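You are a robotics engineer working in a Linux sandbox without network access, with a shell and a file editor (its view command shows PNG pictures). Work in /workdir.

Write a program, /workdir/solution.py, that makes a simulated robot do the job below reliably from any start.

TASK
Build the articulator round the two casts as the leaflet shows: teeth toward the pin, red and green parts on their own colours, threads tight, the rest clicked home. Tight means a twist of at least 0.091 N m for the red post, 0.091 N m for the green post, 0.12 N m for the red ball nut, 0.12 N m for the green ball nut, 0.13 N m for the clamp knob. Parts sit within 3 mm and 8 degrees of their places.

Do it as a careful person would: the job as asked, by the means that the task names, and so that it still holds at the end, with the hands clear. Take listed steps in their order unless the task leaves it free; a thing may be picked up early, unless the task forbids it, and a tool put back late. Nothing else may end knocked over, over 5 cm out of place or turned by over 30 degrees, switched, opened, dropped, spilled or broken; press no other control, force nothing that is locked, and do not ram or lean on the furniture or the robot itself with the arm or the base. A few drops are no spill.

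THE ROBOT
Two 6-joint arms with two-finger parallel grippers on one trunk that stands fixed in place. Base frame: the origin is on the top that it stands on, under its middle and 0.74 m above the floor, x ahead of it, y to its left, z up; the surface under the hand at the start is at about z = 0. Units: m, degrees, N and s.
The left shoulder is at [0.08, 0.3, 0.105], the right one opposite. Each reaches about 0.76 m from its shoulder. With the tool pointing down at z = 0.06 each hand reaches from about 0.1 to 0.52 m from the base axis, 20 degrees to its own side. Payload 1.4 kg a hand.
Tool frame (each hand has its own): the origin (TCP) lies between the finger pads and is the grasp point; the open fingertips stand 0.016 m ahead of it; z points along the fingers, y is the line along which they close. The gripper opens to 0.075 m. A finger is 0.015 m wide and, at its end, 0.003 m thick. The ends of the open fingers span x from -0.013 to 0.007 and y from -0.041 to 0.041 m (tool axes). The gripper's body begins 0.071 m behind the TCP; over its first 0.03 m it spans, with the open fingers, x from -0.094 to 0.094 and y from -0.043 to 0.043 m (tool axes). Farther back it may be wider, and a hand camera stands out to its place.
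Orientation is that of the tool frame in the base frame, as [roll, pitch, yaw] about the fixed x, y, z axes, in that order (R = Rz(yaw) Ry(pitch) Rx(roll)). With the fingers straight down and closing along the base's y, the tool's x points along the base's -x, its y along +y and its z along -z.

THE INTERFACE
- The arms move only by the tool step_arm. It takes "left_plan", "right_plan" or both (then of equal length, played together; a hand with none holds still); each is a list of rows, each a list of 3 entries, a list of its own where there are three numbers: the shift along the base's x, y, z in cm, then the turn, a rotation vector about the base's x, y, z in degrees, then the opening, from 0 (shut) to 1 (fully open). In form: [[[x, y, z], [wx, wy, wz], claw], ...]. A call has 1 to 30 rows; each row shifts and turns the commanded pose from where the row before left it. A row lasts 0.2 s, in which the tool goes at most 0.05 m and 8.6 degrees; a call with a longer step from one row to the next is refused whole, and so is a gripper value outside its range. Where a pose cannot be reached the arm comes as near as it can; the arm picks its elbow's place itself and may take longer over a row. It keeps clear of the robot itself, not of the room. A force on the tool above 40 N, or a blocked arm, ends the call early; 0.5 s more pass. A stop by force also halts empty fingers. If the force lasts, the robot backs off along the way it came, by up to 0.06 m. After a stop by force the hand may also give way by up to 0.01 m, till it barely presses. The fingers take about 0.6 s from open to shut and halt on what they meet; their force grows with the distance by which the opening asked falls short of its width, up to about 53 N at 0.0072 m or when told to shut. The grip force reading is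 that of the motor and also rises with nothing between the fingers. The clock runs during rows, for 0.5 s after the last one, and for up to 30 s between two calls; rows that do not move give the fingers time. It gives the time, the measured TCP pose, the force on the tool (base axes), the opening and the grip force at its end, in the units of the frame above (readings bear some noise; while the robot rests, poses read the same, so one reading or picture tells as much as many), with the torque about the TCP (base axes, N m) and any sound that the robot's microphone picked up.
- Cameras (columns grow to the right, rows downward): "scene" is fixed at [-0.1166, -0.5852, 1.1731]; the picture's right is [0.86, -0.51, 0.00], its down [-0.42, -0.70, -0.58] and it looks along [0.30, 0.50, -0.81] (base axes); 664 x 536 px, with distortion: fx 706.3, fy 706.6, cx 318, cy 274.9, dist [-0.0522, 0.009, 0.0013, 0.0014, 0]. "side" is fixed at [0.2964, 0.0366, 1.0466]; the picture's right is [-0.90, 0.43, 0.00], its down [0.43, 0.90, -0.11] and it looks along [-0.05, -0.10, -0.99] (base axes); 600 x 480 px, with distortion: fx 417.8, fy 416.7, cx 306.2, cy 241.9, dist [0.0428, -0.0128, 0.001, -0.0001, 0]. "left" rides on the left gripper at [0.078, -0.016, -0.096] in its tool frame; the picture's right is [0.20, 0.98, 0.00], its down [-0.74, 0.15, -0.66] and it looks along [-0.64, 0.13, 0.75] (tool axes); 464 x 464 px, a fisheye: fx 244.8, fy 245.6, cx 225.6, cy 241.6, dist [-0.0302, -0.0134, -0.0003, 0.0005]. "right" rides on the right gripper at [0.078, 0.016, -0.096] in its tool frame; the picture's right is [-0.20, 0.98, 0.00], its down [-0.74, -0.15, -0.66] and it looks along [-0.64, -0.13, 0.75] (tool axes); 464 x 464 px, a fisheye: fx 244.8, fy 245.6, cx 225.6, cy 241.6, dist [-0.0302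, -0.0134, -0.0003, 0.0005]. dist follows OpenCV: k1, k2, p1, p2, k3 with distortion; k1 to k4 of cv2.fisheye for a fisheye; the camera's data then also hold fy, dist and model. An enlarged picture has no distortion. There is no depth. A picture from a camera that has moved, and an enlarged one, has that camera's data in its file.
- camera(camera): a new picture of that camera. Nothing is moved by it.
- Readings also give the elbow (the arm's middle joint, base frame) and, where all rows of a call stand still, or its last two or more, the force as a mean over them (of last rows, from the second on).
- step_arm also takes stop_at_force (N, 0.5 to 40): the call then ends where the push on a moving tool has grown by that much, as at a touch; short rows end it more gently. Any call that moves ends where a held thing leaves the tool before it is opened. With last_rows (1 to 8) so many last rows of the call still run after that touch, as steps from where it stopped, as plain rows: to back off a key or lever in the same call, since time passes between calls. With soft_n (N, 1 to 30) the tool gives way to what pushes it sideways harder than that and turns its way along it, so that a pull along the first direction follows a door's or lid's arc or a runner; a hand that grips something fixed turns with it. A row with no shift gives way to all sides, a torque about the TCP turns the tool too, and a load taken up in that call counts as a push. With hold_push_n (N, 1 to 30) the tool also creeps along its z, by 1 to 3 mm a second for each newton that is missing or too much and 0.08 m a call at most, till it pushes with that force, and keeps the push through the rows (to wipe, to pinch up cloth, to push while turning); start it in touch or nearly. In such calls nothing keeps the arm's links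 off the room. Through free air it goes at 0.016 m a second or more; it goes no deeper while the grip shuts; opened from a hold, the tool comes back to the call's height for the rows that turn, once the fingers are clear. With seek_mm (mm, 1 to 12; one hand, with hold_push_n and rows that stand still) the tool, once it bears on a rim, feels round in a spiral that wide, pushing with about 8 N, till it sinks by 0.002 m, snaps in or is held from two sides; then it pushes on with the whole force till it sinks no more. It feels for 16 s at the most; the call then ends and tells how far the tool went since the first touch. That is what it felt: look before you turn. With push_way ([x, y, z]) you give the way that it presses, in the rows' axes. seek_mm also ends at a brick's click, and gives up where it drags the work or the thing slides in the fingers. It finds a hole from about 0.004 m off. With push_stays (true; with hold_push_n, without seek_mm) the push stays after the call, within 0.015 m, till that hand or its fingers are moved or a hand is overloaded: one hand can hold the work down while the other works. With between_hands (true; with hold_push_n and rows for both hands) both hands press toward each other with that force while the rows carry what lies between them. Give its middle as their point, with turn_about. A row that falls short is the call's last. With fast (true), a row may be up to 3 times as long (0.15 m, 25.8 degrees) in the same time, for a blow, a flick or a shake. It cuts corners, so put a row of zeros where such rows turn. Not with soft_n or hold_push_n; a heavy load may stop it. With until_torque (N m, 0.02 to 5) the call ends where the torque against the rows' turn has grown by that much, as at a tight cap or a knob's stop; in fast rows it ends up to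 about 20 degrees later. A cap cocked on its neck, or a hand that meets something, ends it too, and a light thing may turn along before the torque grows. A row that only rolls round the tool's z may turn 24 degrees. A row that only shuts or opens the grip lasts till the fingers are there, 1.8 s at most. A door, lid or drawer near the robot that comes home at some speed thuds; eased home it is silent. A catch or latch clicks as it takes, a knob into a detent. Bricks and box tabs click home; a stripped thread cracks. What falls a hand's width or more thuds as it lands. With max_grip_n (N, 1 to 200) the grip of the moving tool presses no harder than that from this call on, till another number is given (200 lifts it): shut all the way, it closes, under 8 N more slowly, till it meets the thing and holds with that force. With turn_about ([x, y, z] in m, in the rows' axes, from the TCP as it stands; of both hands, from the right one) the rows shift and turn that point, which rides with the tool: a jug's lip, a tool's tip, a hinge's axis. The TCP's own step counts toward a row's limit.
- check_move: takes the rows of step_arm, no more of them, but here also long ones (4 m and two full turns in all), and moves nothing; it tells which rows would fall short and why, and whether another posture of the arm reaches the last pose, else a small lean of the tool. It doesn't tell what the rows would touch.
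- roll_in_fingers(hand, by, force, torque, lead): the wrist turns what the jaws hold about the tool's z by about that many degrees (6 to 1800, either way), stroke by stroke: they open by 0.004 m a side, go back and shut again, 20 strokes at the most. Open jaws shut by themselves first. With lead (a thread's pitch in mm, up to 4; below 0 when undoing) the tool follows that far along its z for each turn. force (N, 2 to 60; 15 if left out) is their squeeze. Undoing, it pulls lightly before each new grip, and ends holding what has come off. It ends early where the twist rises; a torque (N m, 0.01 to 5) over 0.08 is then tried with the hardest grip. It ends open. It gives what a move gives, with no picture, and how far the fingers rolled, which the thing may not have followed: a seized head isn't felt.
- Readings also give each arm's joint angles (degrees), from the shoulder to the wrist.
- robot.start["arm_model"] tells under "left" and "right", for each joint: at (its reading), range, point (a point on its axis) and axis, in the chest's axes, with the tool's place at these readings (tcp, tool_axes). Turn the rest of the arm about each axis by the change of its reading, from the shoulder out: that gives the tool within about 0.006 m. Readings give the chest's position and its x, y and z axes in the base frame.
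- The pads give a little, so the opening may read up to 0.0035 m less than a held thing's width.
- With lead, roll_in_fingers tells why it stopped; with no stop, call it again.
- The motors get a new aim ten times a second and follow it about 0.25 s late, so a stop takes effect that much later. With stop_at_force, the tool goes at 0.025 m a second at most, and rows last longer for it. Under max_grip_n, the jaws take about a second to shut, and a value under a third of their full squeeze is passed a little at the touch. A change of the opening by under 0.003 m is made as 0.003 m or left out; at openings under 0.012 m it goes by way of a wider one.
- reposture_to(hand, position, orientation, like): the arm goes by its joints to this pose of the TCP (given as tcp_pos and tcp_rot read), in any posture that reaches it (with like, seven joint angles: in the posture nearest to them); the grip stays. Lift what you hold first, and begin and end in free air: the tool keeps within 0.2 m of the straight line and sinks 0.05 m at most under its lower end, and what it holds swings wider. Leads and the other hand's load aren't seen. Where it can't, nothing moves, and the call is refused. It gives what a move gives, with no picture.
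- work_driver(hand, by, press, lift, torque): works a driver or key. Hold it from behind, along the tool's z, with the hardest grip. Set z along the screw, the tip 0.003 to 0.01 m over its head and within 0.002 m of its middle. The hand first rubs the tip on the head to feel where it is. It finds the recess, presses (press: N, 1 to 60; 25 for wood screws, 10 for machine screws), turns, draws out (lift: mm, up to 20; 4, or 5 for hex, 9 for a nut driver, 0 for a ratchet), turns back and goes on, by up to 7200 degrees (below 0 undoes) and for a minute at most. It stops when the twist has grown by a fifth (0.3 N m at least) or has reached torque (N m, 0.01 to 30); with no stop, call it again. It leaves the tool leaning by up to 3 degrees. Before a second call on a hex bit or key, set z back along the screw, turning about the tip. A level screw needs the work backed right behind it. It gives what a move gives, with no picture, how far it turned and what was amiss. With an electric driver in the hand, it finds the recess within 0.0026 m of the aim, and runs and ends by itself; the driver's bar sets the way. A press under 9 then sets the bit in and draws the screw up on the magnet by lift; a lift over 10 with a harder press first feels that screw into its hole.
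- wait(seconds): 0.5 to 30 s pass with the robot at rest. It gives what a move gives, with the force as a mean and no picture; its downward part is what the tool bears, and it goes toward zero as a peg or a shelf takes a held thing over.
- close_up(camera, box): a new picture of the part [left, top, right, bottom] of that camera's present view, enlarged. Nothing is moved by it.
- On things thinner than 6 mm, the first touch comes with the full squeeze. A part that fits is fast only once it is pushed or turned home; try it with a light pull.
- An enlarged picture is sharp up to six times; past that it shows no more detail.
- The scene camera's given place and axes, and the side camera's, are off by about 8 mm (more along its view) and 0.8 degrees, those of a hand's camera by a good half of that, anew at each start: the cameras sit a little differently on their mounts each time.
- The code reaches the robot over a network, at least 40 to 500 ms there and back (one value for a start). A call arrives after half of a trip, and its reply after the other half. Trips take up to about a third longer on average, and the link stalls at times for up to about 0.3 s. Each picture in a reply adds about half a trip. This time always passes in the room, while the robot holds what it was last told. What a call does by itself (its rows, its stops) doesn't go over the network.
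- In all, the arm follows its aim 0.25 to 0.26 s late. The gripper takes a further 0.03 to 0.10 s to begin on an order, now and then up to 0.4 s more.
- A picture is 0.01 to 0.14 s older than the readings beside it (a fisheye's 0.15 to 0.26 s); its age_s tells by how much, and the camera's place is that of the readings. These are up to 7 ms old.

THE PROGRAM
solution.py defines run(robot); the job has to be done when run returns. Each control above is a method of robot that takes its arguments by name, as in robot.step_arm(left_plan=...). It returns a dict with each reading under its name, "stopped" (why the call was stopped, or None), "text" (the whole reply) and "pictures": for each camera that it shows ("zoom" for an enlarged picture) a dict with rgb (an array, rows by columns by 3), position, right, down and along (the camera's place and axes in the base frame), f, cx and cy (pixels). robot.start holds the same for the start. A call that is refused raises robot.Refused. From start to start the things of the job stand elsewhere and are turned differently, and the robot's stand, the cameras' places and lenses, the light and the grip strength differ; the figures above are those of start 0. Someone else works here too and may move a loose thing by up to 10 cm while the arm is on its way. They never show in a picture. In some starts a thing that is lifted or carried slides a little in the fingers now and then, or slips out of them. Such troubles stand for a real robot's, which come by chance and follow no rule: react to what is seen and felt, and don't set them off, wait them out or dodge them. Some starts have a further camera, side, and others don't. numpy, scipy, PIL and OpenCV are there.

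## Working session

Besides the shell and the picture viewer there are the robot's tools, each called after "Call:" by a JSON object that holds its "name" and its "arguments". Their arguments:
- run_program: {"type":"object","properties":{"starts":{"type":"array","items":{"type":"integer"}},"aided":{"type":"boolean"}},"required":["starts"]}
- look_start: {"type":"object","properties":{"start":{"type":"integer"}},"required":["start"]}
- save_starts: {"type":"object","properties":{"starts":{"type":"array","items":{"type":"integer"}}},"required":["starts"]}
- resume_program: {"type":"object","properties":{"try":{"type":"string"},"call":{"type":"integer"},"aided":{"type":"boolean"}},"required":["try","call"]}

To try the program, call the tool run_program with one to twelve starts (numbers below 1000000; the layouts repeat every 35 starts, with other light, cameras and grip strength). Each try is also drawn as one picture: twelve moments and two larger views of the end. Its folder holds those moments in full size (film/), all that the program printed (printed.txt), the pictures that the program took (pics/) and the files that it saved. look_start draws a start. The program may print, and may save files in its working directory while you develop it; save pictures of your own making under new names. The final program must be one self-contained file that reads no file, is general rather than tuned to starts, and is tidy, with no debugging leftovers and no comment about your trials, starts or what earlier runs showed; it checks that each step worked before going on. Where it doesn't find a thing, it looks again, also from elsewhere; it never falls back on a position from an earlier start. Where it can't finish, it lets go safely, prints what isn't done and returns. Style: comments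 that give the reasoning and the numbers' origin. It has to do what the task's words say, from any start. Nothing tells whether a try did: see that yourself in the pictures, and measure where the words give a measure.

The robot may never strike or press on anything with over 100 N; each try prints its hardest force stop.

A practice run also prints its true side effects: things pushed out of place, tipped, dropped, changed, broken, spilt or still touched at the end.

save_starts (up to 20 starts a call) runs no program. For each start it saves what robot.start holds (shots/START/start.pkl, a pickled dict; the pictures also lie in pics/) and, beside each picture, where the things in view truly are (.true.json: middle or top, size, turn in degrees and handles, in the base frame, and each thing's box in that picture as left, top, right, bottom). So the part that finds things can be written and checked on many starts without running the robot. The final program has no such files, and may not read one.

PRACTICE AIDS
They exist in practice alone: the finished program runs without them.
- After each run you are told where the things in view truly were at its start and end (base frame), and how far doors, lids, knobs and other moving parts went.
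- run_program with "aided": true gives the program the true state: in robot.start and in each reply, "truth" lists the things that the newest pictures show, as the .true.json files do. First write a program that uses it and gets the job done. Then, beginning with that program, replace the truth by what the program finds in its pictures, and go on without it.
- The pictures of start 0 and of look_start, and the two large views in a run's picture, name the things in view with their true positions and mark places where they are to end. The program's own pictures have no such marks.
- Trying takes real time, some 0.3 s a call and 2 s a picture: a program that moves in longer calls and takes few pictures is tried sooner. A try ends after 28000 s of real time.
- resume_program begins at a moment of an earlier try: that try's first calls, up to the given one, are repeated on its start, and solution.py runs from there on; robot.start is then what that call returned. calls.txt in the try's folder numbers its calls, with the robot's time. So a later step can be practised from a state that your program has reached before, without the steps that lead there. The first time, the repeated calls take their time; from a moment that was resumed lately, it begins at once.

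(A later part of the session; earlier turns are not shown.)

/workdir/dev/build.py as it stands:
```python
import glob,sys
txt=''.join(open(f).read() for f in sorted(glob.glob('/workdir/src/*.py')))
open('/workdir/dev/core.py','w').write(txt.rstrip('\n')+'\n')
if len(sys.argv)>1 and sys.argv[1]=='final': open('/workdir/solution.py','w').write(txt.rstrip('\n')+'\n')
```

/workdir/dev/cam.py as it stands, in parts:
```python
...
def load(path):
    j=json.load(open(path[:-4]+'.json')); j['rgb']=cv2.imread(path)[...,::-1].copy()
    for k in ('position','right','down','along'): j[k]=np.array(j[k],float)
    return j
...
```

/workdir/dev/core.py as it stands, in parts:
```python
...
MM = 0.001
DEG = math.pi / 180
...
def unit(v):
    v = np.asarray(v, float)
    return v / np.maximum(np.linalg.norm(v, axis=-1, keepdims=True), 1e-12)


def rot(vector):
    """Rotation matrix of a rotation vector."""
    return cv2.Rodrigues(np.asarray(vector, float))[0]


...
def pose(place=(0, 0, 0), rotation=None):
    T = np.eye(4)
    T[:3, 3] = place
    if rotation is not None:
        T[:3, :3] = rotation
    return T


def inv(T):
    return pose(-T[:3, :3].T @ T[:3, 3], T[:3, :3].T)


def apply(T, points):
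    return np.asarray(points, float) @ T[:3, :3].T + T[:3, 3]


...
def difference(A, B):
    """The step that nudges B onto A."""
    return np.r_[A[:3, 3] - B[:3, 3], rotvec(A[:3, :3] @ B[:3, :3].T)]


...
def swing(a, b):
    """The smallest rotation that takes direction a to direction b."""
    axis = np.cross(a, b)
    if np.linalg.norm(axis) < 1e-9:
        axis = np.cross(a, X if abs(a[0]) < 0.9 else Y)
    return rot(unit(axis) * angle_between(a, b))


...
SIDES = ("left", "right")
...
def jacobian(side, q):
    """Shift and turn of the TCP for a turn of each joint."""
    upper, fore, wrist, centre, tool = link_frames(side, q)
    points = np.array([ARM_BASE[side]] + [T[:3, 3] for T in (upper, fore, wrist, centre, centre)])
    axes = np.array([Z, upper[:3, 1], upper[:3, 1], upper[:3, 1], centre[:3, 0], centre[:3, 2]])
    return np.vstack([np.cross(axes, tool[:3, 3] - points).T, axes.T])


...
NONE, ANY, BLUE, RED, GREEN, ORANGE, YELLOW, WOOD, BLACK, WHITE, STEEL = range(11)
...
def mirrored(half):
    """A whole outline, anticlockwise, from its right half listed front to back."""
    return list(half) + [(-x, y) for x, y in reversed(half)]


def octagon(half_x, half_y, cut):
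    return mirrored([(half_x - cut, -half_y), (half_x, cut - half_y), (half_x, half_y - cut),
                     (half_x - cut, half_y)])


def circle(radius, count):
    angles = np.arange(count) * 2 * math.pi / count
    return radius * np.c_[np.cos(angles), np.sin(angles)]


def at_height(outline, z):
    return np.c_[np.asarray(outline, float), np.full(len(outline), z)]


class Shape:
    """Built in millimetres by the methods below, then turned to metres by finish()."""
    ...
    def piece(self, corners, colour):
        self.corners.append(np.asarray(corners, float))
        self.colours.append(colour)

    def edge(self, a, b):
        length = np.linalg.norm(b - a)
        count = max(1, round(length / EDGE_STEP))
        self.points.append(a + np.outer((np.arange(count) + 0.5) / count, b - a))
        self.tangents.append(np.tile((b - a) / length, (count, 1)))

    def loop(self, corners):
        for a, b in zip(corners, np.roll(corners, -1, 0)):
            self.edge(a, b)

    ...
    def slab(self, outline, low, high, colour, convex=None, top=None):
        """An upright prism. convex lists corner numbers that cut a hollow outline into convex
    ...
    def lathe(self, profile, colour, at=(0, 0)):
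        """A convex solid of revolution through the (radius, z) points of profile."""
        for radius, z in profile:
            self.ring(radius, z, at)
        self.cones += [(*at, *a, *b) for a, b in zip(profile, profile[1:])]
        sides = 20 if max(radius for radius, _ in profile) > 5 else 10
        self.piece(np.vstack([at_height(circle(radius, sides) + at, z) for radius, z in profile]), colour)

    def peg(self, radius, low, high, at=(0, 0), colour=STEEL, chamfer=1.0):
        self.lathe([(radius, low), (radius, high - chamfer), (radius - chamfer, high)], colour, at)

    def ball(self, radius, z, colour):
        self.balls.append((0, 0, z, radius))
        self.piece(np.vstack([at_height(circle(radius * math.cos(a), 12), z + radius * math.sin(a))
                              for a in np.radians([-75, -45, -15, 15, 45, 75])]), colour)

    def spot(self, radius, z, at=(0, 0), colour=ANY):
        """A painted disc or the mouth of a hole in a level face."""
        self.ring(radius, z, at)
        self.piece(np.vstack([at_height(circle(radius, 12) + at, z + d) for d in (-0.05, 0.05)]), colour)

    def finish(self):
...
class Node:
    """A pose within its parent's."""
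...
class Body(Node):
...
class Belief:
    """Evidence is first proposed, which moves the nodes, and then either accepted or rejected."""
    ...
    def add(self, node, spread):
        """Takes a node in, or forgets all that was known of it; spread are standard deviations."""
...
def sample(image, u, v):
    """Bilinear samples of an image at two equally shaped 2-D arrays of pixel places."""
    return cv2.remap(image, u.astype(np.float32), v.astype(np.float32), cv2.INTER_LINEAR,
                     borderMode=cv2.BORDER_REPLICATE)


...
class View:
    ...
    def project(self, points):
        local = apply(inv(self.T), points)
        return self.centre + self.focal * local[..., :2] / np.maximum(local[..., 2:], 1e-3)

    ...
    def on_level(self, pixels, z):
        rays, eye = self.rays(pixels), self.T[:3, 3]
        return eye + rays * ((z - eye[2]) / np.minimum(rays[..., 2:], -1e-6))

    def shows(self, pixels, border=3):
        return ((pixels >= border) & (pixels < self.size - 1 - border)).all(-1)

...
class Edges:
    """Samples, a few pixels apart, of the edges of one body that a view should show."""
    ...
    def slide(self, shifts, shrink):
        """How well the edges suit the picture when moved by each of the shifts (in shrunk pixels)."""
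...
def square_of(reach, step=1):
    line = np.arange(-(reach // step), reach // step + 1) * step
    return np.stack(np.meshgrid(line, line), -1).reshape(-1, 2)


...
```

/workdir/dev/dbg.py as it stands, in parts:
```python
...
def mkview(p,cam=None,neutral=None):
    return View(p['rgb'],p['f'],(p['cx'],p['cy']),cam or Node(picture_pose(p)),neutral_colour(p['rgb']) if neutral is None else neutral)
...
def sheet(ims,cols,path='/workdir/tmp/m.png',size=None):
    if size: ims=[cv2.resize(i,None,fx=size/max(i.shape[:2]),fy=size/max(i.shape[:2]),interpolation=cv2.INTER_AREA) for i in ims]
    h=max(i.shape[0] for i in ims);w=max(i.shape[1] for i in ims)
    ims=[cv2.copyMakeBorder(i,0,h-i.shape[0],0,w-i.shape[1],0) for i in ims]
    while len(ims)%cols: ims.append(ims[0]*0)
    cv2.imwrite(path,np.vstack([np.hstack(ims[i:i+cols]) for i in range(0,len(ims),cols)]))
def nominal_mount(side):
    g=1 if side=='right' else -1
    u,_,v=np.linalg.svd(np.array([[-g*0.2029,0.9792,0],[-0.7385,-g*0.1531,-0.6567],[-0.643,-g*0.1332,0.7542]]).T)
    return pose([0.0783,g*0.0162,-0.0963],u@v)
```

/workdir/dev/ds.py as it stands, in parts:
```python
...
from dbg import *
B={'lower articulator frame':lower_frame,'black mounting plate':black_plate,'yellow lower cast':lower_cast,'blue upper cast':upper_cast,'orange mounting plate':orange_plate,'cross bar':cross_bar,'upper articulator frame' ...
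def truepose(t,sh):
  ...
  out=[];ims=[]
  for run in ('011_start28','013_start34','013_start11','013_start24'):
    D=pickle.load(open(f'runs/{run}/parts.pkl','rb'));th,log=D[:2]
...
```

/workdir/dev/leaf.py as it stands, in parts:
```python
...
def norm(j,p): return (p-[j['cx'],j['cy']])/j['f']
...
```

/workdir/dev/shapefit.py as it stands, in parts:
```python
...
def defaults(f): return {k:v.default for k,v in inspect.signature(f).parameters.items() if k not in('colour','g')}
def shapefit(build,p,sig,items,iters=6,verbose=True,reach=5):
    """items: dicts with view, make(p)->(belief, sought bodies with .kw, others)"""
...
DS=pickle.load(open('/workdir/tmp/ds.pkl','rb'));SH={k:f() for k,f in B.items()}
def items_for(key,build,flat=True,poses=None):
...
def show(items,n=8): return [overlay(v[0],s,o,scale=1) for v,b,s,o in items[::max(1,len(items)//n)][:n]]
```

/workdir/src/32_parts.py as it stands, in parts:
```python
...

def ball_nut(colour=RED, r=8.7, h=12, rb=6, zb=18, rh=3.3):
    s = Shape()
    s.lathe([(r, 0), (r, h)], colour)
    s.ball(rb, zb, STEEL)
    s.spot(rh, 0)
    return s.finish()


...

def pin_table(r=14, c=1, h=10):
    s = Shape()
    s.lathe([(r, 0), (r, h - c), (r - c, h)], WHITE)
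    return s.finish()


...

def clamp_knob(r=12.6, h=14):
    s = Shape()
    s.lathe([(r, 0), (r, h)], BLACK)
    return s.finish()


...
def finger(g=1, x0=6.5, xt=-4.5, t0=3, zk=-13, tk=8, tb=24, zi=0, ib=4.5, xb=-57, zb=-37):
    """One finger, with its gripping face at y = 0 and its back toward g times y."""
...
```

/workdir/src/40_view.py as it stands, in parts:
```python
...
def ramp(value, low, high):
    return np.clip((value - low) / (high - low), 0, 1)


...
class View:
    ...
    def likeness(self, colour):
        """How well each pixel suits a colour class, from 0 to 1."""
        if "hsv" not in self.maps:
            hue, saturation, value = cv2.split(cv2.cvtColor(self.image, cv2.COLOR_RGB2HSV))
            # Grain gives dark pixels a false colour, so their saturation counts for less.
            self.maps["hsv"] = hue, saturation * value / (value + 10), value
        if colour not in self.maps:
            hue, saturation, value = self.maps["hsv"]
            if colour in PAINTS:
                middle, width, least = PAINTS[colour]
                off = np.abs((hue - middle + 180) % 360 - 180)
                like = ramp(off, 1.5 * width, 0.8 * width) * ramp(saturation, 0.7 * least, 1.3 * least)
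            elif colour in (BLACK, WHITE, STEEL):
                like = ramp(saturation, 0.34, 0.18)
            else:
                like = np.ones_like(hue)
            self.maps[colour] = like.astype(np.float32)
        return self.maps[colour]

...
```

View /workdir/tmp/m.png

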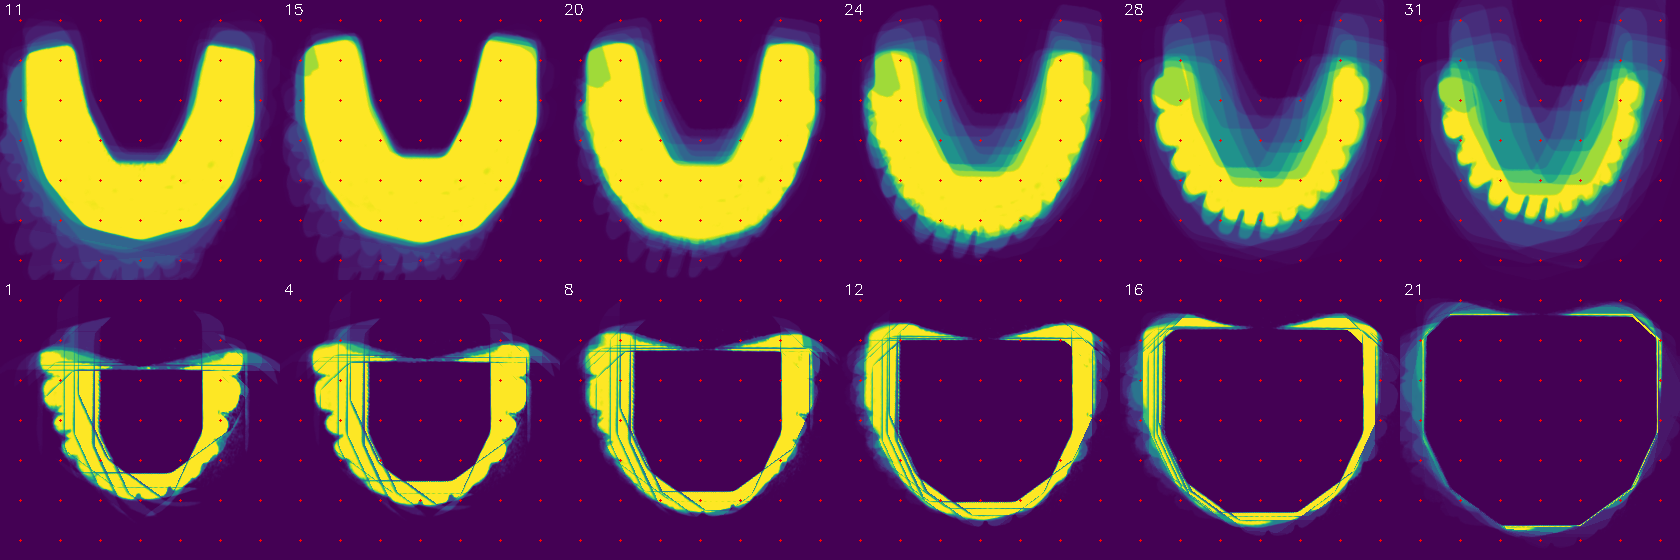

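```bash
cd /workdir && python3 - <<'E'
s=open('src/32_parts.py').read()
s=s.replace('''def pin_table(r=14, c=1, h=10):
    s = Shape()
    s.lathe([(r, 0), (r, h - c), (r - c, h)], WHITE)''','''def pin_table(r=14, c=0.6, h=9.6, low=1.5):
    s = Shape()
    s.lathe([(r, low), (r, h - c), (r - c, h)], WHITE)''')
s=s.replace('''def clamp_knob(r=12.6, h=14):
    s = Shape()
    s.lathe([(r, 0), (r, h)], BLACK)''','''def clamp_knob(r=12.8, h=12, r2=11.5, top=14, low=1):
    s = Shape()
    s.lathe([(r, low), (r, h), (r2, top)], BLACK)''')
s=s.replace('''def ball_nut(colour=RED, r=8.7, h=12, rb=6, zb=18, rh=3.3):
    s = Shape()
    s.lathe([(r, 0), (r, h)], colour)''','''def ball_nut(colour=RED, r=8.7, h=11, rb=6, zb=18, rh=3.3, r2=7.5, top=12):
    s = Shape()
    s.lathe([(r, 0), (r, h), (r2, top)], colour)''')
open('src/32_parts.py','w').write(s)
E
python3 dev/build.py
cat > dev/sf3.py <<'E'
import sys; sys.path.insert(0,'/workdir/dev')
from shapefit import *
ims=[]
def best_pose(key,f,tilts):
    its=items_for(key,f);out={}
    def poses(t,sh):
        if t['name'] in out: return out[t['name']]
        best=None;vs=[mkview(d['pic'],Node(d['T']),d['neutral']) for d in DS if d['t'] is t or d['t']==t]
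        for tilt in tilts(t):
          for a in range(0,360,10):
            for dx in ((0,) if key!='support' else (-6,-3,0,3,6)):
              for dy in ((0,) if key!='support' else (-6,-3,0,3,6)):
                T=pose(np.array(t['centre'])+[dx*MM,dy*MM,0],rot(Z*a*DEG)@rot(Y*tilt*DEG))@pose(-sh.middle);b=Body(sh,T);sc=0
                for v in vs[:3]:
                    e=Edges(v,b,[b],8.);sc+=e.slide(square_of(2),3).max() if len(e.points) else 0
                if best is None or sc>best[0]: best=sc,T,a,dx,dy
        print(t['name'],best[0],best[2:]);out[t['name']]=best[1];return best[1]
    return poses
for key,f,fixed in (('nut',ball_nut,''),('support',support_pin,'')):
    it=items_for(key,f,False,best_pose(key,f,lambda t:[t['tilt']]));p=defaults(f);shapefit(f,p,{k:1.5 for k in p if k not in fixed.split()},it,iters=8,reach=7);ims+=show(it,6)
for key,f,fixed in (('pin table',pin_table,''),('knob',clamp_knob,'')):
    it=items_for(key,f)[:14];p=defaults(f);shapefit(f,p,{k:1.5 for k in p if k not in fixed.split()},it,iters=7);ims+=show(it,2)
it=items_for('guide',guide_pin,False)[:5];p=defaults(guide_pin);shapefit(guide_pin,p,{k:1.5 for k in p},it,iters=7);ims+=show(it,2)
# fingers
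items=[];rec=[]
for run in ('013_start34','013_start11','013_start24'):
    fl=pickle.load(open(f'runs/{run}/parts.pkl','rb'))[2]
    for side in SIDES:
        bel=Belief();cam=Node(nominal_mount(side));bel.add(cam,[.004]*3+[.5*DEG]*3);rec.append((run,side,cam))
        for l in fl:
            if l['side']!=side: continue
            bel=Belief();cam=Node(nominal_mount(side));bel.add(cam,[.004]*3+[.5*DEG]*3);rec.append((run,side,l['w'],cam))
            bs=[]
            for g in(-1,1): b=Body(finger(g),pose([0,g*l['w']/2,0]));b.kw={'g':g};bs.append(b)
            items.append(([mkview(l['pic'],cam,l['neutral'])],bel,bs,[]))
p=defaults(finger);shapefit(finger,p,{k:2 for k in p if k not in('x0',)},items,iters=10,reach=10);ims+=show(items,18)[:12]
for r in rec:
    if len(r)==4: print(r[:3],difference(r[3].value,nominal_mount(r[1]))/([MM]*3+[DEG]*3))
sheet(ims,6,size=330)
E
python3 dev/sf3.py
```

```text
green ball nut 2.465202 (340, 0, 0)
red ball nut 1.6443876 (110, 0, 0)
ball_nut r=8.87(0.03) h=10.98(0.04) rb=5.98(0.02) zb=18.26(0.05) rh=2.90(0.07) r2=7.64(0.06) top=11.94(0.04) | score [0.46 0.57 0.59] 8
support pin 1.6890869 (260, 6, -6)
support_pin r=5.50(1.50) h=28.00(1.50) rt=6.00(1.50) h2=32.00(1.50) r2=4.00(1.50) top=35.00(1.50) rh=3.00(1.50) | score [0.17 0.23 0.25] 6
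pin_table r=13.98(0.04) c=0.59(0.01) h=10.81(0.66) low=2.75(0.68) | score [0.7  0.76 0.83] 5
clamp_knob r=12.81(0.02) h=13.80(0.28) r2=11.53(0.02) top=15.46(0.28) low=2.39(0.30) | score [0.4  0.53 0.75] 5
guide_pin r=2.98(0.02) h=89.29(0.10) rh=6.86(0.04) | score [0.37 0.49 0.61] 5
finger xt=-4.48(0.11) t0=2.75(0.03) zk=-11.31(0.12) tk=7.63(0.04) tb=24.98(0.09) zi=2.46(0.23) ib=3.37(0.03) xb=-54.65(1.35) zb=-39.14(1.48) | score [0.84 0.91 0.95] 18
('013_start34', 'left', 0.0749) [ 0.68  0.04 -4.15 -0.25  0.47  0.02]
('013_start34', 'left', 0.0449) [ 0.6   0.02 -4.05 -0.27  0.47  0.02]
('013_start34', 'left', 0.0191) [ 0.95 -0.19 -4.43 -0.29  0.42 -0.07]
('013_start34', 'right', 0.0749) [-1.32  6.1   5.9  -0.39  0.45  0.26]
('013_start34', 'right', 0.0449) [-1.48  6.19  6.   -0.36  0.45  0.31]
('013_start34', 'right', 0.0191) [-0.91  6.28  5.04 -0.37  0.44  0.28]
('013_start11', 'left', 0.0751) [-0.06 -1.94  0.26 -0.08  0.05  0.23]
('013_start11', 'left', 0.0451) [-0.   -2.02  0.22 -0.08  0.02  0.18]
('013_start11', 'left', 0.0189) [-0.81 -1.84  1.22 -0.06  0.09  0.17]
('013_start11', 'right', 0.0751) [ 4.25 -0.13  2.76 -0.18  0.29  0.01]
('013_start11', 'right', 0.0451) [ 4.36 -0.04  2.81 -0.16  0.26  0.05]
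('013_start11', 'right', 0.0189) [ 3.5  -0.16  3.88 -0.15  0.28  0.1 ]
('013_start24', 'left', 0.0749) [-3.38  5.37 -2.59 -0.31 -0.19  0.29]
('013_start24', 'left', 0.0451) [-3.03  5.34 -2.86 -0.31 -0.26  0.3 ]
('013_start24', 'left', 0.019) [-3.35  5.34 -2.61 -0.31 -0.21  0.27]
('013_start24', 'right', 0.0749) [ 2.59 -0.18 -6.82 -0.05  0.14 -0.58]
('013_start24', 'right', 0.0451) [ 2.83 -0.11 -7.11 -0.03  0.11 -0.56]
('013_start24', 'right', 0.019) [ 2.39 -0.2  -6.42 -0.02  0.1  -0.53]
```

View /workdir/tmp/m.png

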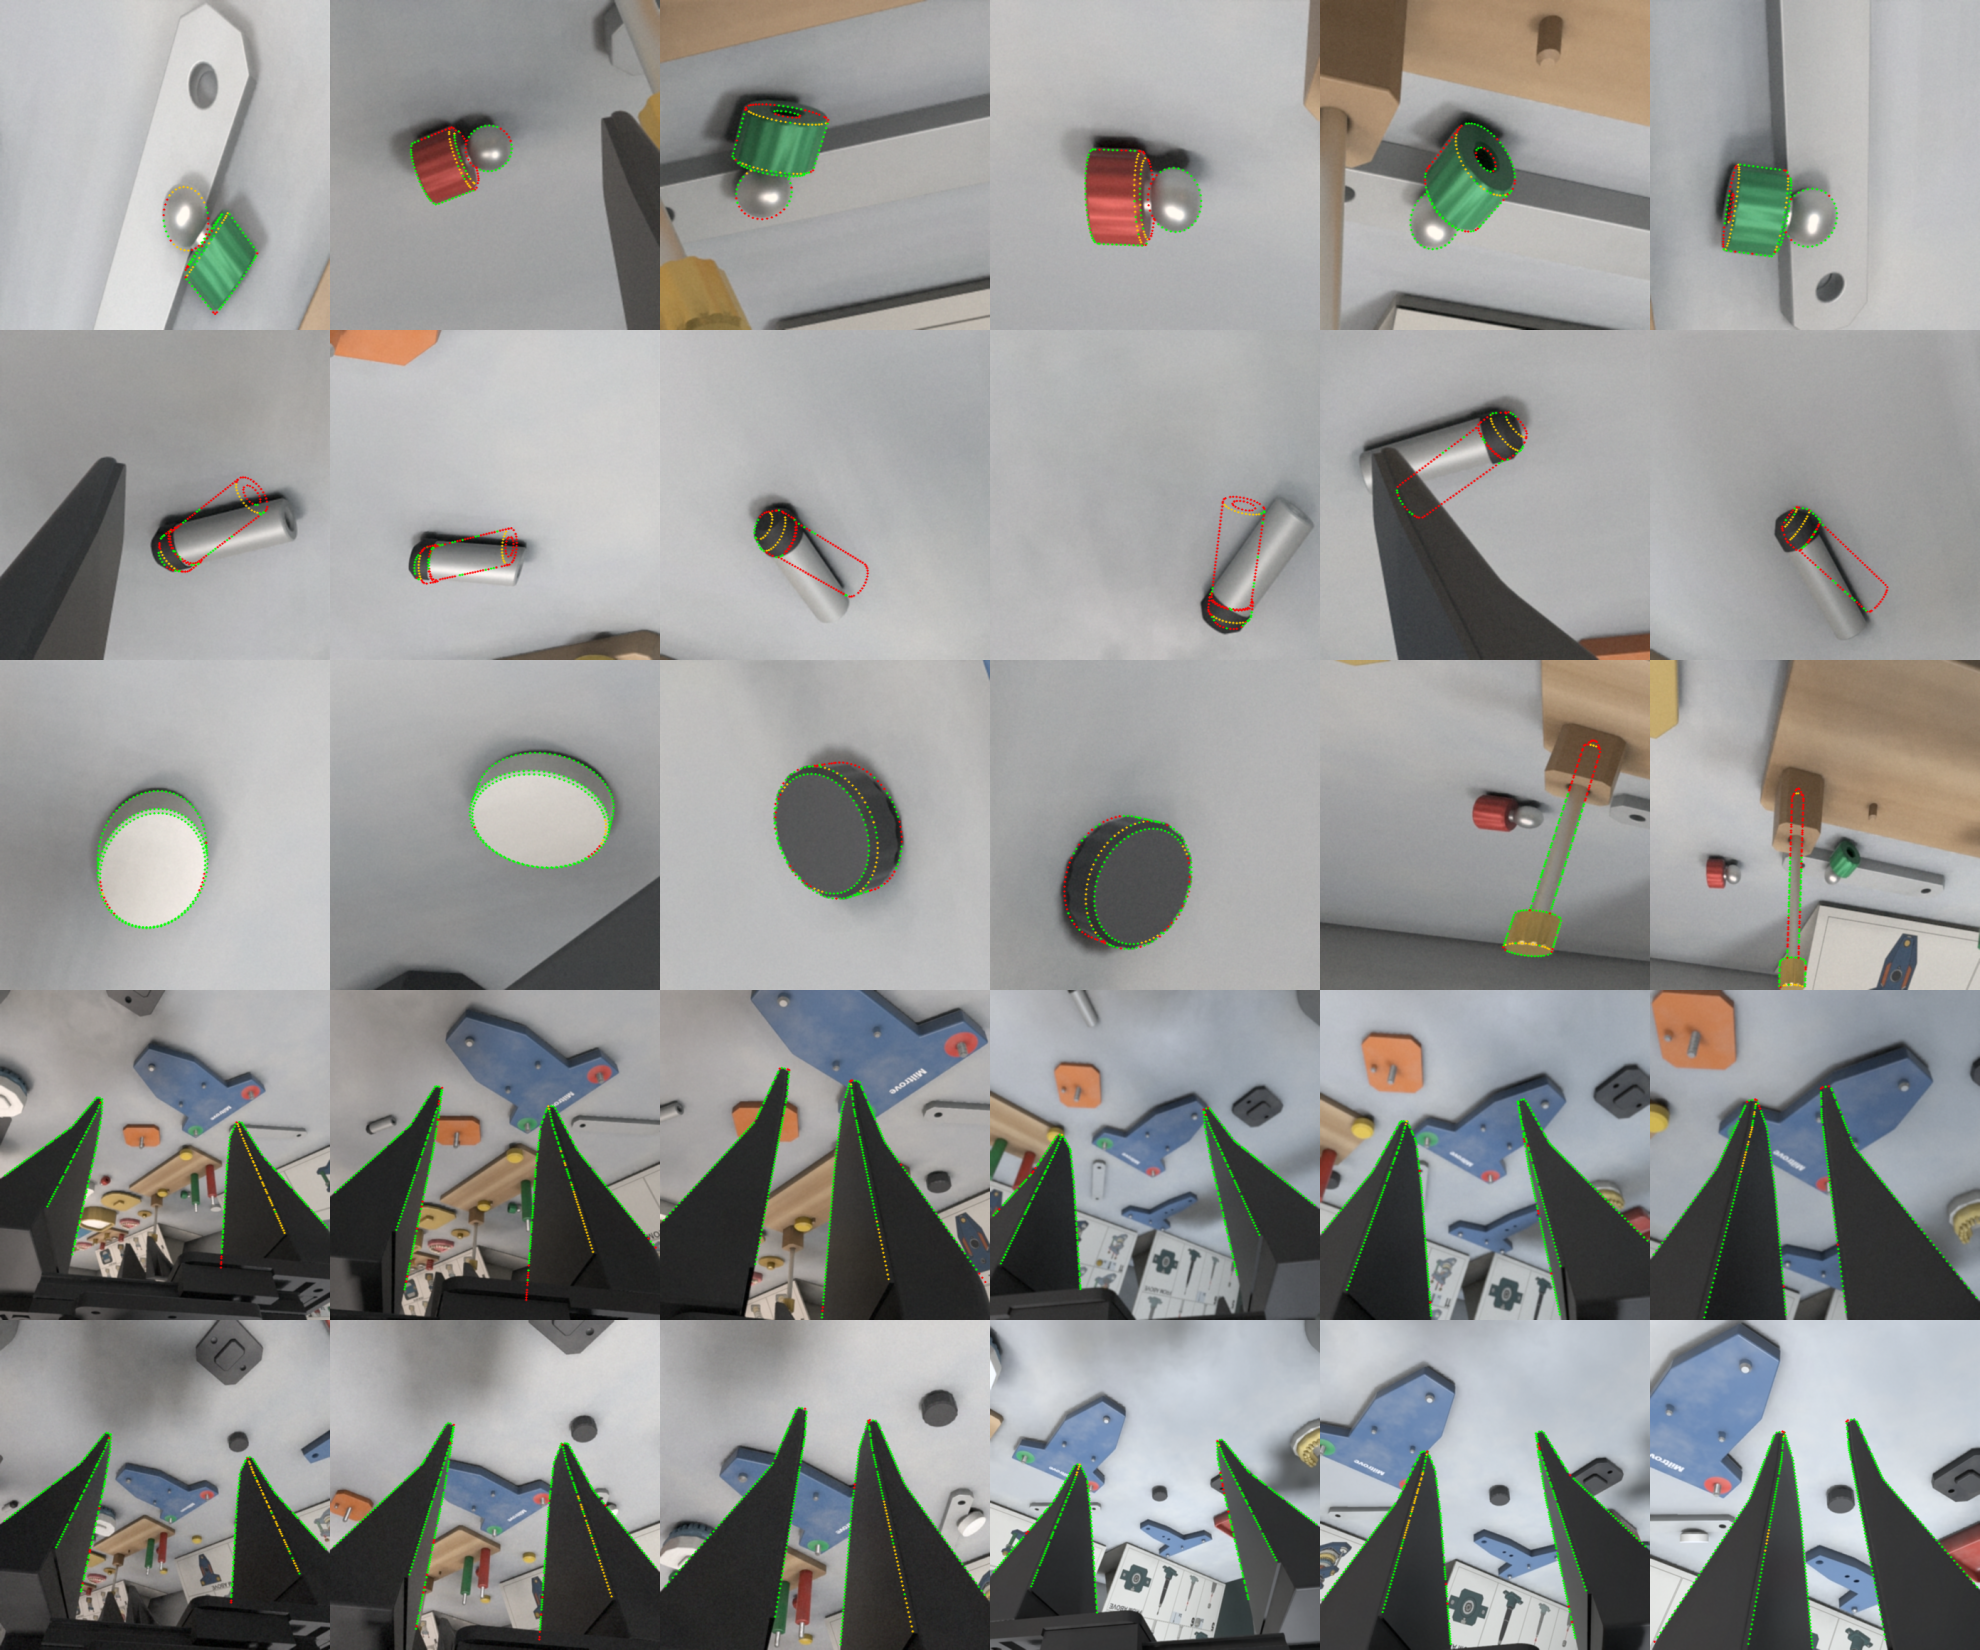

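```bash
cd /workdir && cat > dev/sf4.py <<'E'
import sys; sys.path.insert(0,'/workdir/dev')
from shapefit import *
def sp(r=6,h=35,rt=6.5,h2=39,r2=4,top=42,rh=3,z0=0):
    s = Shape()
    s.lathe([(r, 0), (r, h)], STEEL)
    s.lathe([(rt, h), (rt, h2), (r2, top)], BLACK)
    s.spot(rh, 0)
    return s.finish()
ds=[d for d in DS if 'support' in d['t']['name']];vs=[mkview(d['pic'],Node(d['T']),d['neutral']) for d in ds]
k=464/330
tip=np.mean([vs[i].on_level(np.array(p)*k,.006) for i,p in((0,(165,222)),(2,(115,198)),(3,(235,288)))],0);end=np.mean([vs[i].on_level(np.array(p)*k,.006) for i,p in((0,(289,191)),(2,(170,275)),(3,(305,185)))],0)
print(tip,end,np.linalg.norm(tip-end))
T=pose(end,swing(Z,unit(tip-end)))
it=items_for('support',sp,False,lambda t,sh:T)
for v,b,s,o in it: b.add(s[0],[.002,.002,.0002,.03,.03,.03])
p=defaults(sp);p.pop('z0');shapefit(sp,p,{k:2 for k in p},it,iters=10,reach=9)
sheet(show(it,6),3)
E
python3 dev/sf4.py
```

```text
[ 0.27 -0.12  0.01] [ 0.29 -0.09  0.01] 0.03633740212736522
sp r=6.06(0.01) h=32.05(0.05) rt=6.50(0.02) h2=37.20(0.07) r2=3.93(0.05) top=40.31(0.07) rh=3.53(0.09) | score [0.45 0.73 0.74] 6
```

View /workdir/tmp/m.png

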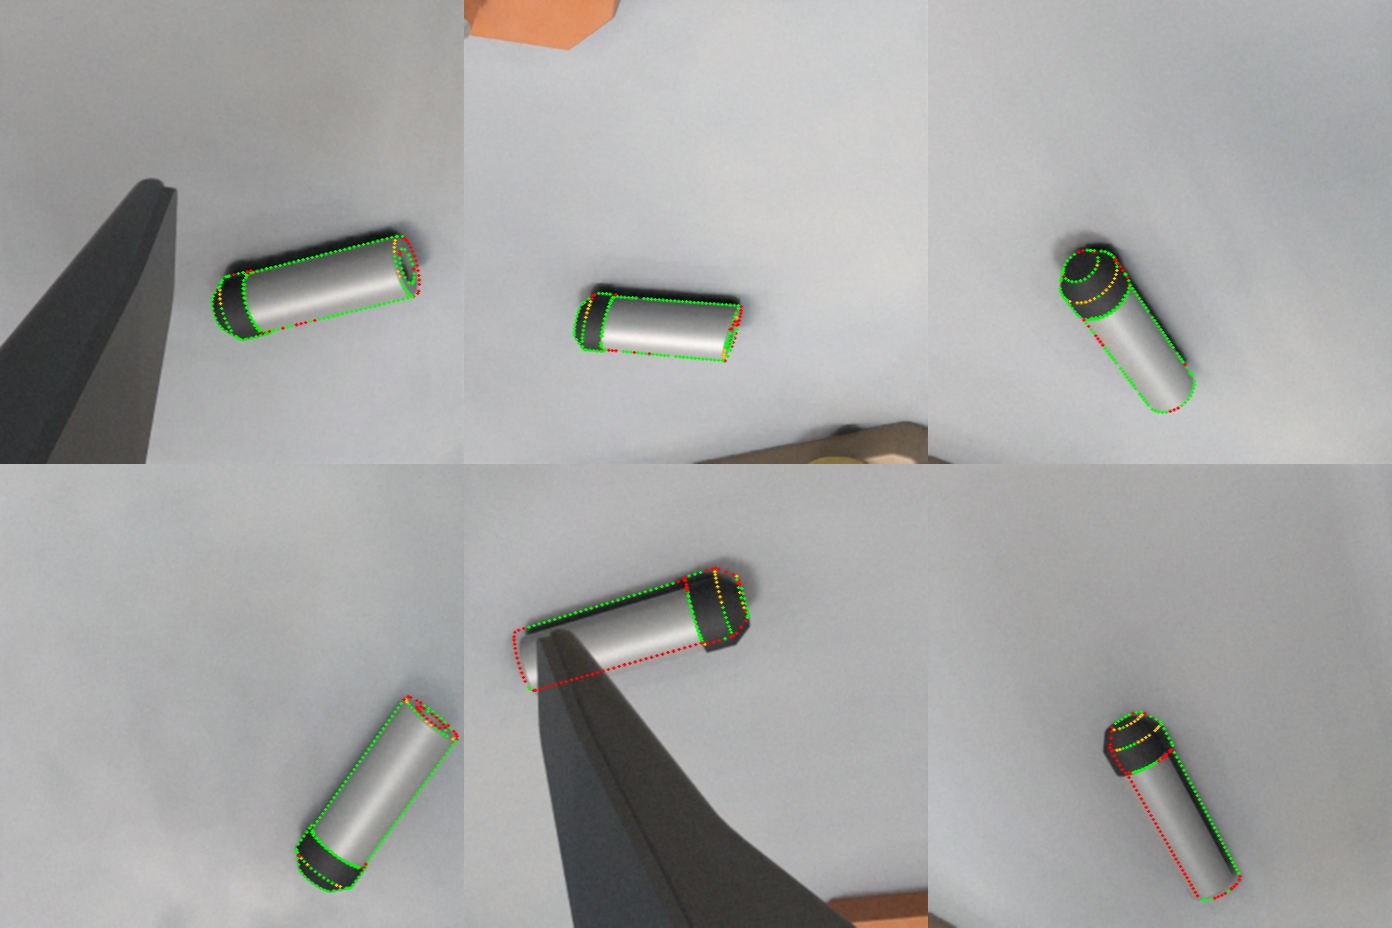

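```bash
cd /workdir && cat > dev/sf5.py <<'E'
import sys; sys.path.insert(0,'/workdir/dev')
from shapefit import *
th=pickle.load(open('runs/011_start28/parts.pkl','rb'))[0];t=[x for x in th if x['name']=='red post'][0];R=pose([*t['centre'][:2],0],rot(Z*t['yaw']*DEG))
g=np.arange(-60,220,.25)*MM;h=np.arange(70,-70,-.25)*MM;A,Bv=np.meshgrid(g,h);P=apply(R,np.stack([A,Bv,A*0+.01],-1));acc=[]
for d in DS:
    if d['run']!='011_start28' or not any(k in d['t']['name'] for k in('post','guide','cross','cap','lower')): continue
    v=mkview(d['pic'],Node(d['T']));uv=v.project(P);acc.append(np.where(v.shows(uv)[...,None],sample(v.image,uv[...,0],uv[...,1]),np.nan).astype(np.float16))
im=np.nan_to_num(np.nanmedian(acc,0)).clip(0,255).astype(np.uint8)[...,::-1].copy()
for x in range(-60,220,20):
    cv2.putText(im,str(x),((x+60)*4-8,12),0,.4,(0,0,255))
    for y in range(-60,70,10): cv2.circle(im,((x+60)*4,(70-y)*4),1,(0,0,255),-1);cv2.putText(im,str(y),(2,(70-y)*4+3),0,.4,(0,0,255))
cv2.imwrite('tmp/m.png',im)
E
python3 dev/sf5.py 2>/dev/null
```

```text
(no output)
```

View /workdir/tmp/m.png

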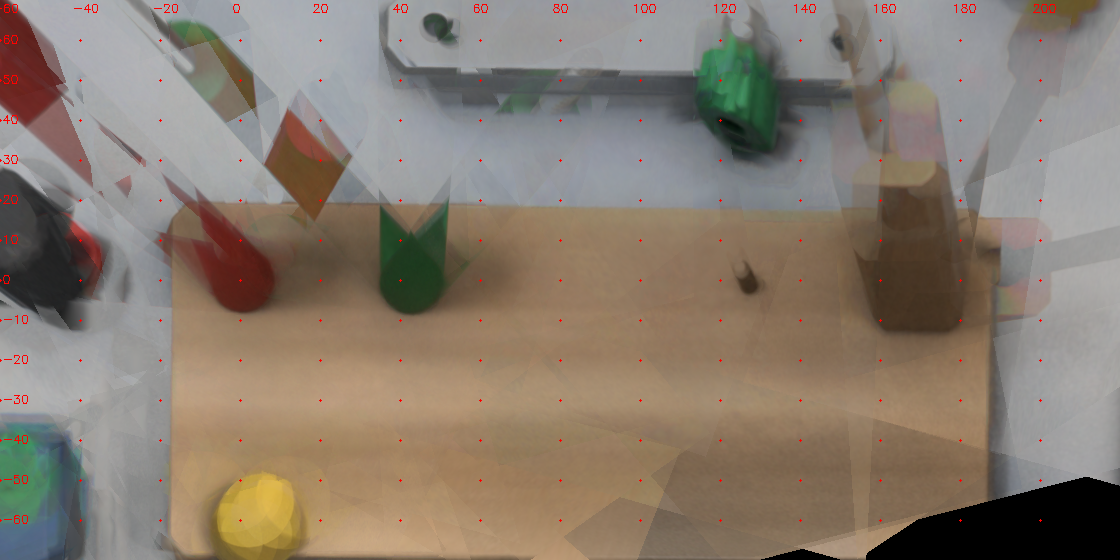

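```bash
cd /workdir && cat > dev/sf6.py <<'E'
import sys; sys.path.insert(0,'/workdir/dev')
from shapefit import *
def rack(x0=-18,x1=186,y0=-69,y1=19,cut=4,b=11,bc=3,bh=40,bx=168,pr=1.8,ph=18):
    s=Shape()
    s.slab(np.array(octagon((x1-x0)/2,(y1-y0)/2,cut))+((x0+x1)/2,(y0+y1)/2),0,10,WOOD)
    s.slab(np.array(octagon(b,b,bc))+(bx,0),10,bh,WOOD);s.lathe([(pr,10),(pr,ph)],WOOD,(126,0))
    return s.finish()
th=pickle.load(open('runs/011_start28/parts.pkl','rb'))[0];t=[x for x in th if x['name']=='red post'][0];R=pose([*t['centre'][:2],0],rot(Z*-89.6*DEG))
items=[]
for d in DS:
    if d['run']!='011_start28' or not any(k in d['t']['name'] for k in('post','guide','cross','cap')): continue
    bel=Belief();cam=Node(d['T']);bel.add(cam,[1]*6);bel.covariance[:]=d['cov']+np.diag([.0002]*3+[.05*DEG]*3)**2
    b=Body(rack(),R);b.kw={};bel.add(b,[.0003,.0003,.0001,.001,.001,.003]);v=mkview(d['pic'],cam)
    if len(Edges(v,b,[b]).points)>30: items.append(([v],bel,[b],[Body(SH[n],T) for n,T in d['others']]))
p=defaults(rack);shapefit(rack,p,{k:2 for k in p},items,iters=10,reach=9)
sheet(show(items,4),4,size=380)
E
python3 dev/sf6.py
```

```text
rack x0=-17.04(0.12) x1=186.08(0.06) y0=-68.34(0.07) y1=19.55(0.04) cut=3.92(0.04) b=11.05(0.02) bc=3.02(0.03) bh=40.51(0.09) bx=168.23(0.06) pr=2.19(0.04) ph=18.03(0.15) | score [0.38 0.63 0.89] 27
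```

```bash
cd /workdir && cat > src/32_parts.py <<'E'

# The parts, measured in enlarged pictures by fitting these very shapes to their edges. Each has z up as
# it sits in the articulator, its origin in its lowest face, x toward green and y toward the hinge.

T_SHAPE = [[0, 1, 2, 7, 8, 9], [2, 3, 4, 5, 6, 7]]      # the two convex pieces of a frame's outline
CAST_OUTLINE = mirrored([(10, -27), (23.3, -17.3), (29.7, -3.3), (29.7, 21), (23.2, 27)])


def lower_frame():
    s = Shape()
    s.slab(mirrored([(16, -80), (36, -30), (36, 28), (64, 40), (64, 70)]), 3.4, 15.5, BLUE, convex=T_SHAPE)
    for x, colour in ((-1, RED), (1, GREEN)):
        s.spot(11.5, 15.5, (50 * x, 56), colour)
        s.peg(3, 15.5, 27, (50 * x, 56))
        s.peg(2.5, 15.5, 23, (21 * x, 0))
    s.peg(4, 15.5, 21.7, (0, -64), chamfer=1.5)
    return s.finish()


def post(colour):
    s = Shape()
    s.lathe([(8, 0), (8, 61.4), (7.4, 62)], colour)
    s.peg(3, 62, 79)
    s.spot(3.3, 0)
    return s.finish()


def cross_bar():
    s = Shape()
    s.slab(octagon(62, 9.9, 4.9), 0, 7.8, STEEL)
    for x in (-50, 50):
        s.spot(3.5, 7.8, (x, 0))
    return s.finish()


def ball_nut(colour):
    s = Shape()
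    s.lathe([(8.85, 0), (8.85, 11), (7.7, 12)], colour)
    s.ball(6, 18.2, STEEL)
    s.spot(3.1, 0)
    return s.finish()


def black_plate():
    s = Shape()
    s.slab(octagon(29, 25, 8), 0, 7.9, BLACK)
    s.slab(octagon(10, 14, 2.8), 7.9, 13, BLACK, top=octagon(8.8, 12.8, 2.8))
    for x in (-21, 21):
        s.spot(3.1, 7.9, (x, 0))
    return s.finish()


def pin_table():
    s = Shape()
    s.lathe([(14, 1.8), (14, 9.3), (13.4, 9.9)], WHITE)
    s.piece(np.vstack([at_height(circle(11, 12), z) for z in (0, 1.8)]), ANY)
    s.spot(4.5, 0)
    return s.finish()


def horseshoe(s, colour, foot, shoulder, crown):
    """Gum and teeth. Only the foot of the gum is a crisp edge."""
    gum = ([(0, -25), (13.5, -21.5), (23, -11), (28.7, 5), (28.7, 23)],
           [(0, -5.5), (3, -5.5), (6, -5.5), (13, 7), (17, 24.5)])
    teeth = ([(0, -20), (11, -17), (19, -8), (24, 4), (25, 16)], [(0, -16), (8, -13), (14, -6), (18, 5), (19, 17)])
    for side in (-1, 1):
        for k in range(4):
            s.piece(np.vstack([at_height(np.multiply(line[k:k + 2], (side, 1)), z)
                               for lines, z in ((gum, foot), (gum, shoulder), (teeth, crown)) for line in lines]), colour)
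    return at_height(mirrored(gum[0] + gum[1][::-1])[:-1], foot)


def lower_cast():
    s = Shape()
    s.slab(CAST_OUTLINE, 0, 10.5, WHITE)
    s.loop(np.delete(horseshoe(s, YELLOW, 10.5, 19, 32.5), 9, 0))
    return s.finish()


def upper_cast():
    s = Shape()
    s.slab(CAST_OUTLINE, 22.8, 36.7, WHITE)
    s.slab(octagon(9.8, 14.2, 2.5), 36.7, 42, WHITE, top=octagon(8.8, 13.1, 2.5))
    horseshoe(s, BLUE, 22.8, 13, 0)
    return s.finish()


def orange_plate():
    s = Shape()
    s.slab(octagon(29, 25, 7.9), 0, 7.9, ORANGE)
    s.peg(3, 7.9, 30)
    s.peg(2.5, 7.9, 15, (0, -17))
    return s.finish()


def upper_frame():
    s = Shape()
    s.slab(mirrored([(11, -75), (20, -26), (20, 28), (64, 42), (64, 70)]), 0, 12.9, BLUE, convex=T_SHAPE)
    for x in (-50, 50):
        s.peg(4, 12.9, 18.8, (x, 56), chamfer=1.5)
    s.peg(2.5, 12.9, 19.8, (0, 46))
    for radius, y in ((3.5, 0), (3, -17), (4.4, -64)):
        s.spot(radius, 12.9, (0, y))
    return s.finish()


def guide_pin():
    s = Shape()
    s.lathe([(1, 0), (3, 4), (3, 89.2)], STEEL)
    s.lathe([(6.9, 89.2), (6.9, 103)], YELLOW)
    return s.finish()


def clamp_knob():
    s = Shape()
    s.lathe([(12.8, 0.8), (12.8, 12.3), (11.5, 14)], BLACK)
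    s.spot(3.1, 0)
    return s.finish()


def support_pin():
    s = Shape()
    s.lathe([(6, 0), (6, 32)], STEEL)
    s.lathe([(6.5, 32), (6.5, 37.2), (3.9, 40.2)], BLACK)
    s.spot(3.3, 0)
    return s.finish()


def joint_cap():
    s = Shape()
    s.lathe([(11, 0), (11, 8.2), (8.5, 10.8)], YELLOW)
    s.spot(4.6, 0)
    return s.finish()


def rack():
    """The loose board that the posts and the guide pin stand in; the red post is at its origin."""
    s = Shape()
    s.slab(np.add(octagon(101.8, 44, 4), (84.3, -24.4)), 0, 10, WOOD)
    s.slab(np.add(octagon(11, 11, 3), (168, 0)), 10, 40.5, WOOD)
    s.lathe([(2.2, 10), (2.2, 18)], WOOD, (126, 0))
    return s.finish()


def finger(way):
    """In tool axes, with its gripping face at y = 0 and its back toward way times y."""
    s = Shape()
    sections = [np.array([[6.5, inner, z], [6.5, outer, z], [heel, outer, z], [heel, inner, z]]) * (1, way, 1)
                for z, inner, outer, heel in ((16, 0, 2.75, -4.5), (2.5, 0, 5.15, -16.8), (-11.3, 0.85, 7.65, -29.3),
                                              (-39, 2.5, 19.2, -54.6), (-53, 3.4, 25, -95))]
    s.loop(sections[0])
    for a, b in zip(sections, sections[1:]):
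        s.piece(np.r_[a, b], BLACK)
        for k in (0, 1) if b is sections[-1] else (0, 1, 3):
            s.edge(a[k], b[k])
    return s.finish()

E
python3 - <<'E'
s=open('/workdir/src/40_view.py').read()
s=s.replace('''            elif colour in (BLACK, WHITE, STEEL):
                like = ramp(saturation, 0.34, 0.18)
''','''            elif colour == BLACK:                       # it may shine nearly as bright as the bench
                like = ramp(saturation, 0.34, 0.18) * ramp(value / np.percentile(value[::4, ::4], 80), 1.0, 0.65)
            elif colour in (WHITE, STEEL):              # the thin shadow beside a part is much darker
                like = ramp(saturation, 0.34, 0.18) * ramp(value / (cv2.blur(value, (31, 31)) + 1), 0.33, 0.55)
''')
open('/workdir/src/40_view.py','w').write(s)
E
python3 dev/build.py; python3 - <<'E'
import sys; sys.path.insert(0,'/workdir/dev')
from dbg import *
lower_cast();upper_cast();rack()
for s in (34,11,24):
    kl=pickle.load(open(f'/workdir/runs/013_start{s}/parts.pkl','rb'))[3]
    for side in SIDES:
        E=np.array([qc-q for sd,qc,q,F,M in kl if sd==side]);Tq=np.array([-jacobian(sd,q).T@np.r_[F,M] for sd,qc,q,F,M in kl if sd==side]);ok=(abs(E)<2*DEG).all(1);E,Tq=E[ok],Tq[ok]
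        kp=(E*Tq).sum(0)/(E*E).sum(0);print(s,side,len(E),'kp',kp,'res',(Tq-kp*E).std(0),'|lag|',np.median(abs(E),0)/DEG,'+',[round(np.median(E[E[:,j]>0,j])/DEG,2).item() for j in range(6)],'-',[round(np.median(E[E[:,j]<0,j])/DEG,2).item() for j in range(6)])
E
```

```text
34 left 20 kp [ 58.02 -43.31 109.83 -39.97  -4.41  11.28] res [0.24 0.36 0.44 1.19 0.22 0.16] |lag| [0.53 0.76 1.05 0.79 0.81 1.04] + [0.57, 0.73, 0.97, 0.66, 0.8, 1.07] - [-0.52, -0.85, -1.16, -0.82, -0.85, -0.92]
34 right 13 kp [ 75.76 -37.36 133.85 -39.14  -3.71   8.61] res [0.45 0.47 0.86 1.54 0.27 0.24] |lag| [0.37 0.98 1.01 0.87 0.86 0.94] + [0.26, 0.91, 0.96, 0.84, 0.71, 0.9] - [-0.4, -1.24, -1.05, -1.08, -0.95, -1.14]
11 left 10 kp [ 42.08 -61.38 143.58  -5.38  -5.77   9.26] res [0.45 0.26 0.48 1.62 0.22 0.2 ] |lag| [0.32 0.72 0.91 0.79 0.88 1.  ] + [0.31, 0.88, 0.88, 0.67, 0.96, 0.89] - [-0.34, -0.6, -1.06, -0.8, -0.88, -1.04]
11 right 16 kp [ 56.92 -39.54 122.7  -61.51  -1.69   9.75] res [0.32 0.19 0.38 1.21 0.17 0.19] |lag| [0.45 1.12 1.07 0.82 0.82 1.18] + [0.49, 1.11, 1.07, 0.63, 0.83, 1.16] - [-0.45, -1.19, -1.07, -0.87, -0.82, -1.2]
24 left 19 kp [ 47.49 -22.42 106.22  -0.96  -7.21   6.39] res [0.28 0.52 0.65 1.12 0.34 0.18] |lag| [0.43 0.83 0.83 0.83 0.81 1.3 ] + [0.31, 0.81, 0.9, 0.69, 0.82, 1.3] - [-0.58, -0.86, -0.71, -0.98, -0.81, -1.29]
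24 right 14 kp [ 35.51 -34.84 123.31 -57.09  -3.07   6.92] res [0.42 0.51 0.88 1.5  0.21 0.25] |lag| [0.41 1.03 0.98 0.79 0.81 1.04] + [0.32, 0.99, 0.93, 0.68, 0.79, 1.05] - [-0.43, -1.09, -0.98, -0.93, -0.81, -1.03]
```

```bash
cd /workdir && python3 - <<'E'
import sys; sys.path.insert(0,'/workdir/dev')
from dbg import *
L=[]
for s in (34,11,24): L+=[x for x in pickle.load(open(f'/workdir/runs/013_start{s}/parts.pkl','rb'))[3] if abs(x[1]-x[2]).max()<2*DEG]
for name,A in (('full',lambda J:np.linalg.inv(J.T)),('pos',lambda J:np.r_[np.linalg.pinv(J[:3].T),np.linalg.pinv(J[3:].T)])):
    for part,sl in(('F',slice(0,3)),('M',slice(3,6))):
        R=np.vstack([-(A(jacobian(sd,q))*(qc-q))[sl] for sd,qc,q,F,M in L]);y=np.concatenate([np.r_[F,M][sl] for sd,qc,q,F,M in L])
        kp=np.linalg.lstsq(R,y,rcond=None)[0];print(name,part,kp,'res',(y-R@kp).std().round(3),'of',y.std().round(3))
E
```

```text
full F [ 41.95  41.77  44.12   2.02 -13.44   1.83] res 1.082 of 4.169
full M [-2.42  0.13 -0.8   3.95  3.86  2.45] res 0.047 of 0.086
pos F [ 71.84  28.29 174.84  -3.58  -3.02  38.9 ] res 1.78 of 4.169
pos M [ 0.76 -0.23  2.14 16.41  6.18  7.53] res 0.032 of 0.086
```

```bash
cd /workdir && python3 - <<'E'
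import sys; sys.path.insert(0,'/workdir/dev')
from dbg import *
from scipy.optimize import least_squares
L=[]
for s in (34,11,24): L+=[x for x in pickle.load(open(f'/workdir/runs/013_start{s}/parts.pkl','rb'))[3] if abs(x[1]-x[2]).max()<2*DEG]
Js=[jacobian(l[0],l[2]) for l in L]
def res(x,mode):
    o=[]
    for J,(sd,qc,q,F,M) in zip(Js,L):
        t=-x[:6]*(qc-q)
        if mode==0: w=np.linalg.solve(J@J.T+np.diag([x[6]]*3+[x[7]]*3)**2,J@t)
        else:
            f=np.linalg.solve(J[:3]@J[:3].T+np.eye(3)*x[6]**2,J[:3]@t);m=np.linalg.solve(J[3:]@J[3:].T+np.eye(3)*x[7]**2,J[3:]@(t-J[:3].T@f));w=np.r_[f,m]
        o.append((w-np.r_[F,M])/([.5]*3+[.02]*3))
    return np.concatenate(o)
for mode in(0,1):
    r=least_squares(res,[80,80,80,10,10,10,.02,.5],args=(mode,));print(r.x,r.fun.reshape(-1,6).std(0))
E
```

```text
[ 94.6   68.13 281.83  44.47  50.28  60.86   0.28   3.22] [3.8  3.82 3.41 2.36 2.81 2.42]
[ 98.46  66.8  279.74  40.01  48.56  63.11  -0.27   3.23] [3.8  3.8  3.5  2.52 2.92 2.45]
```

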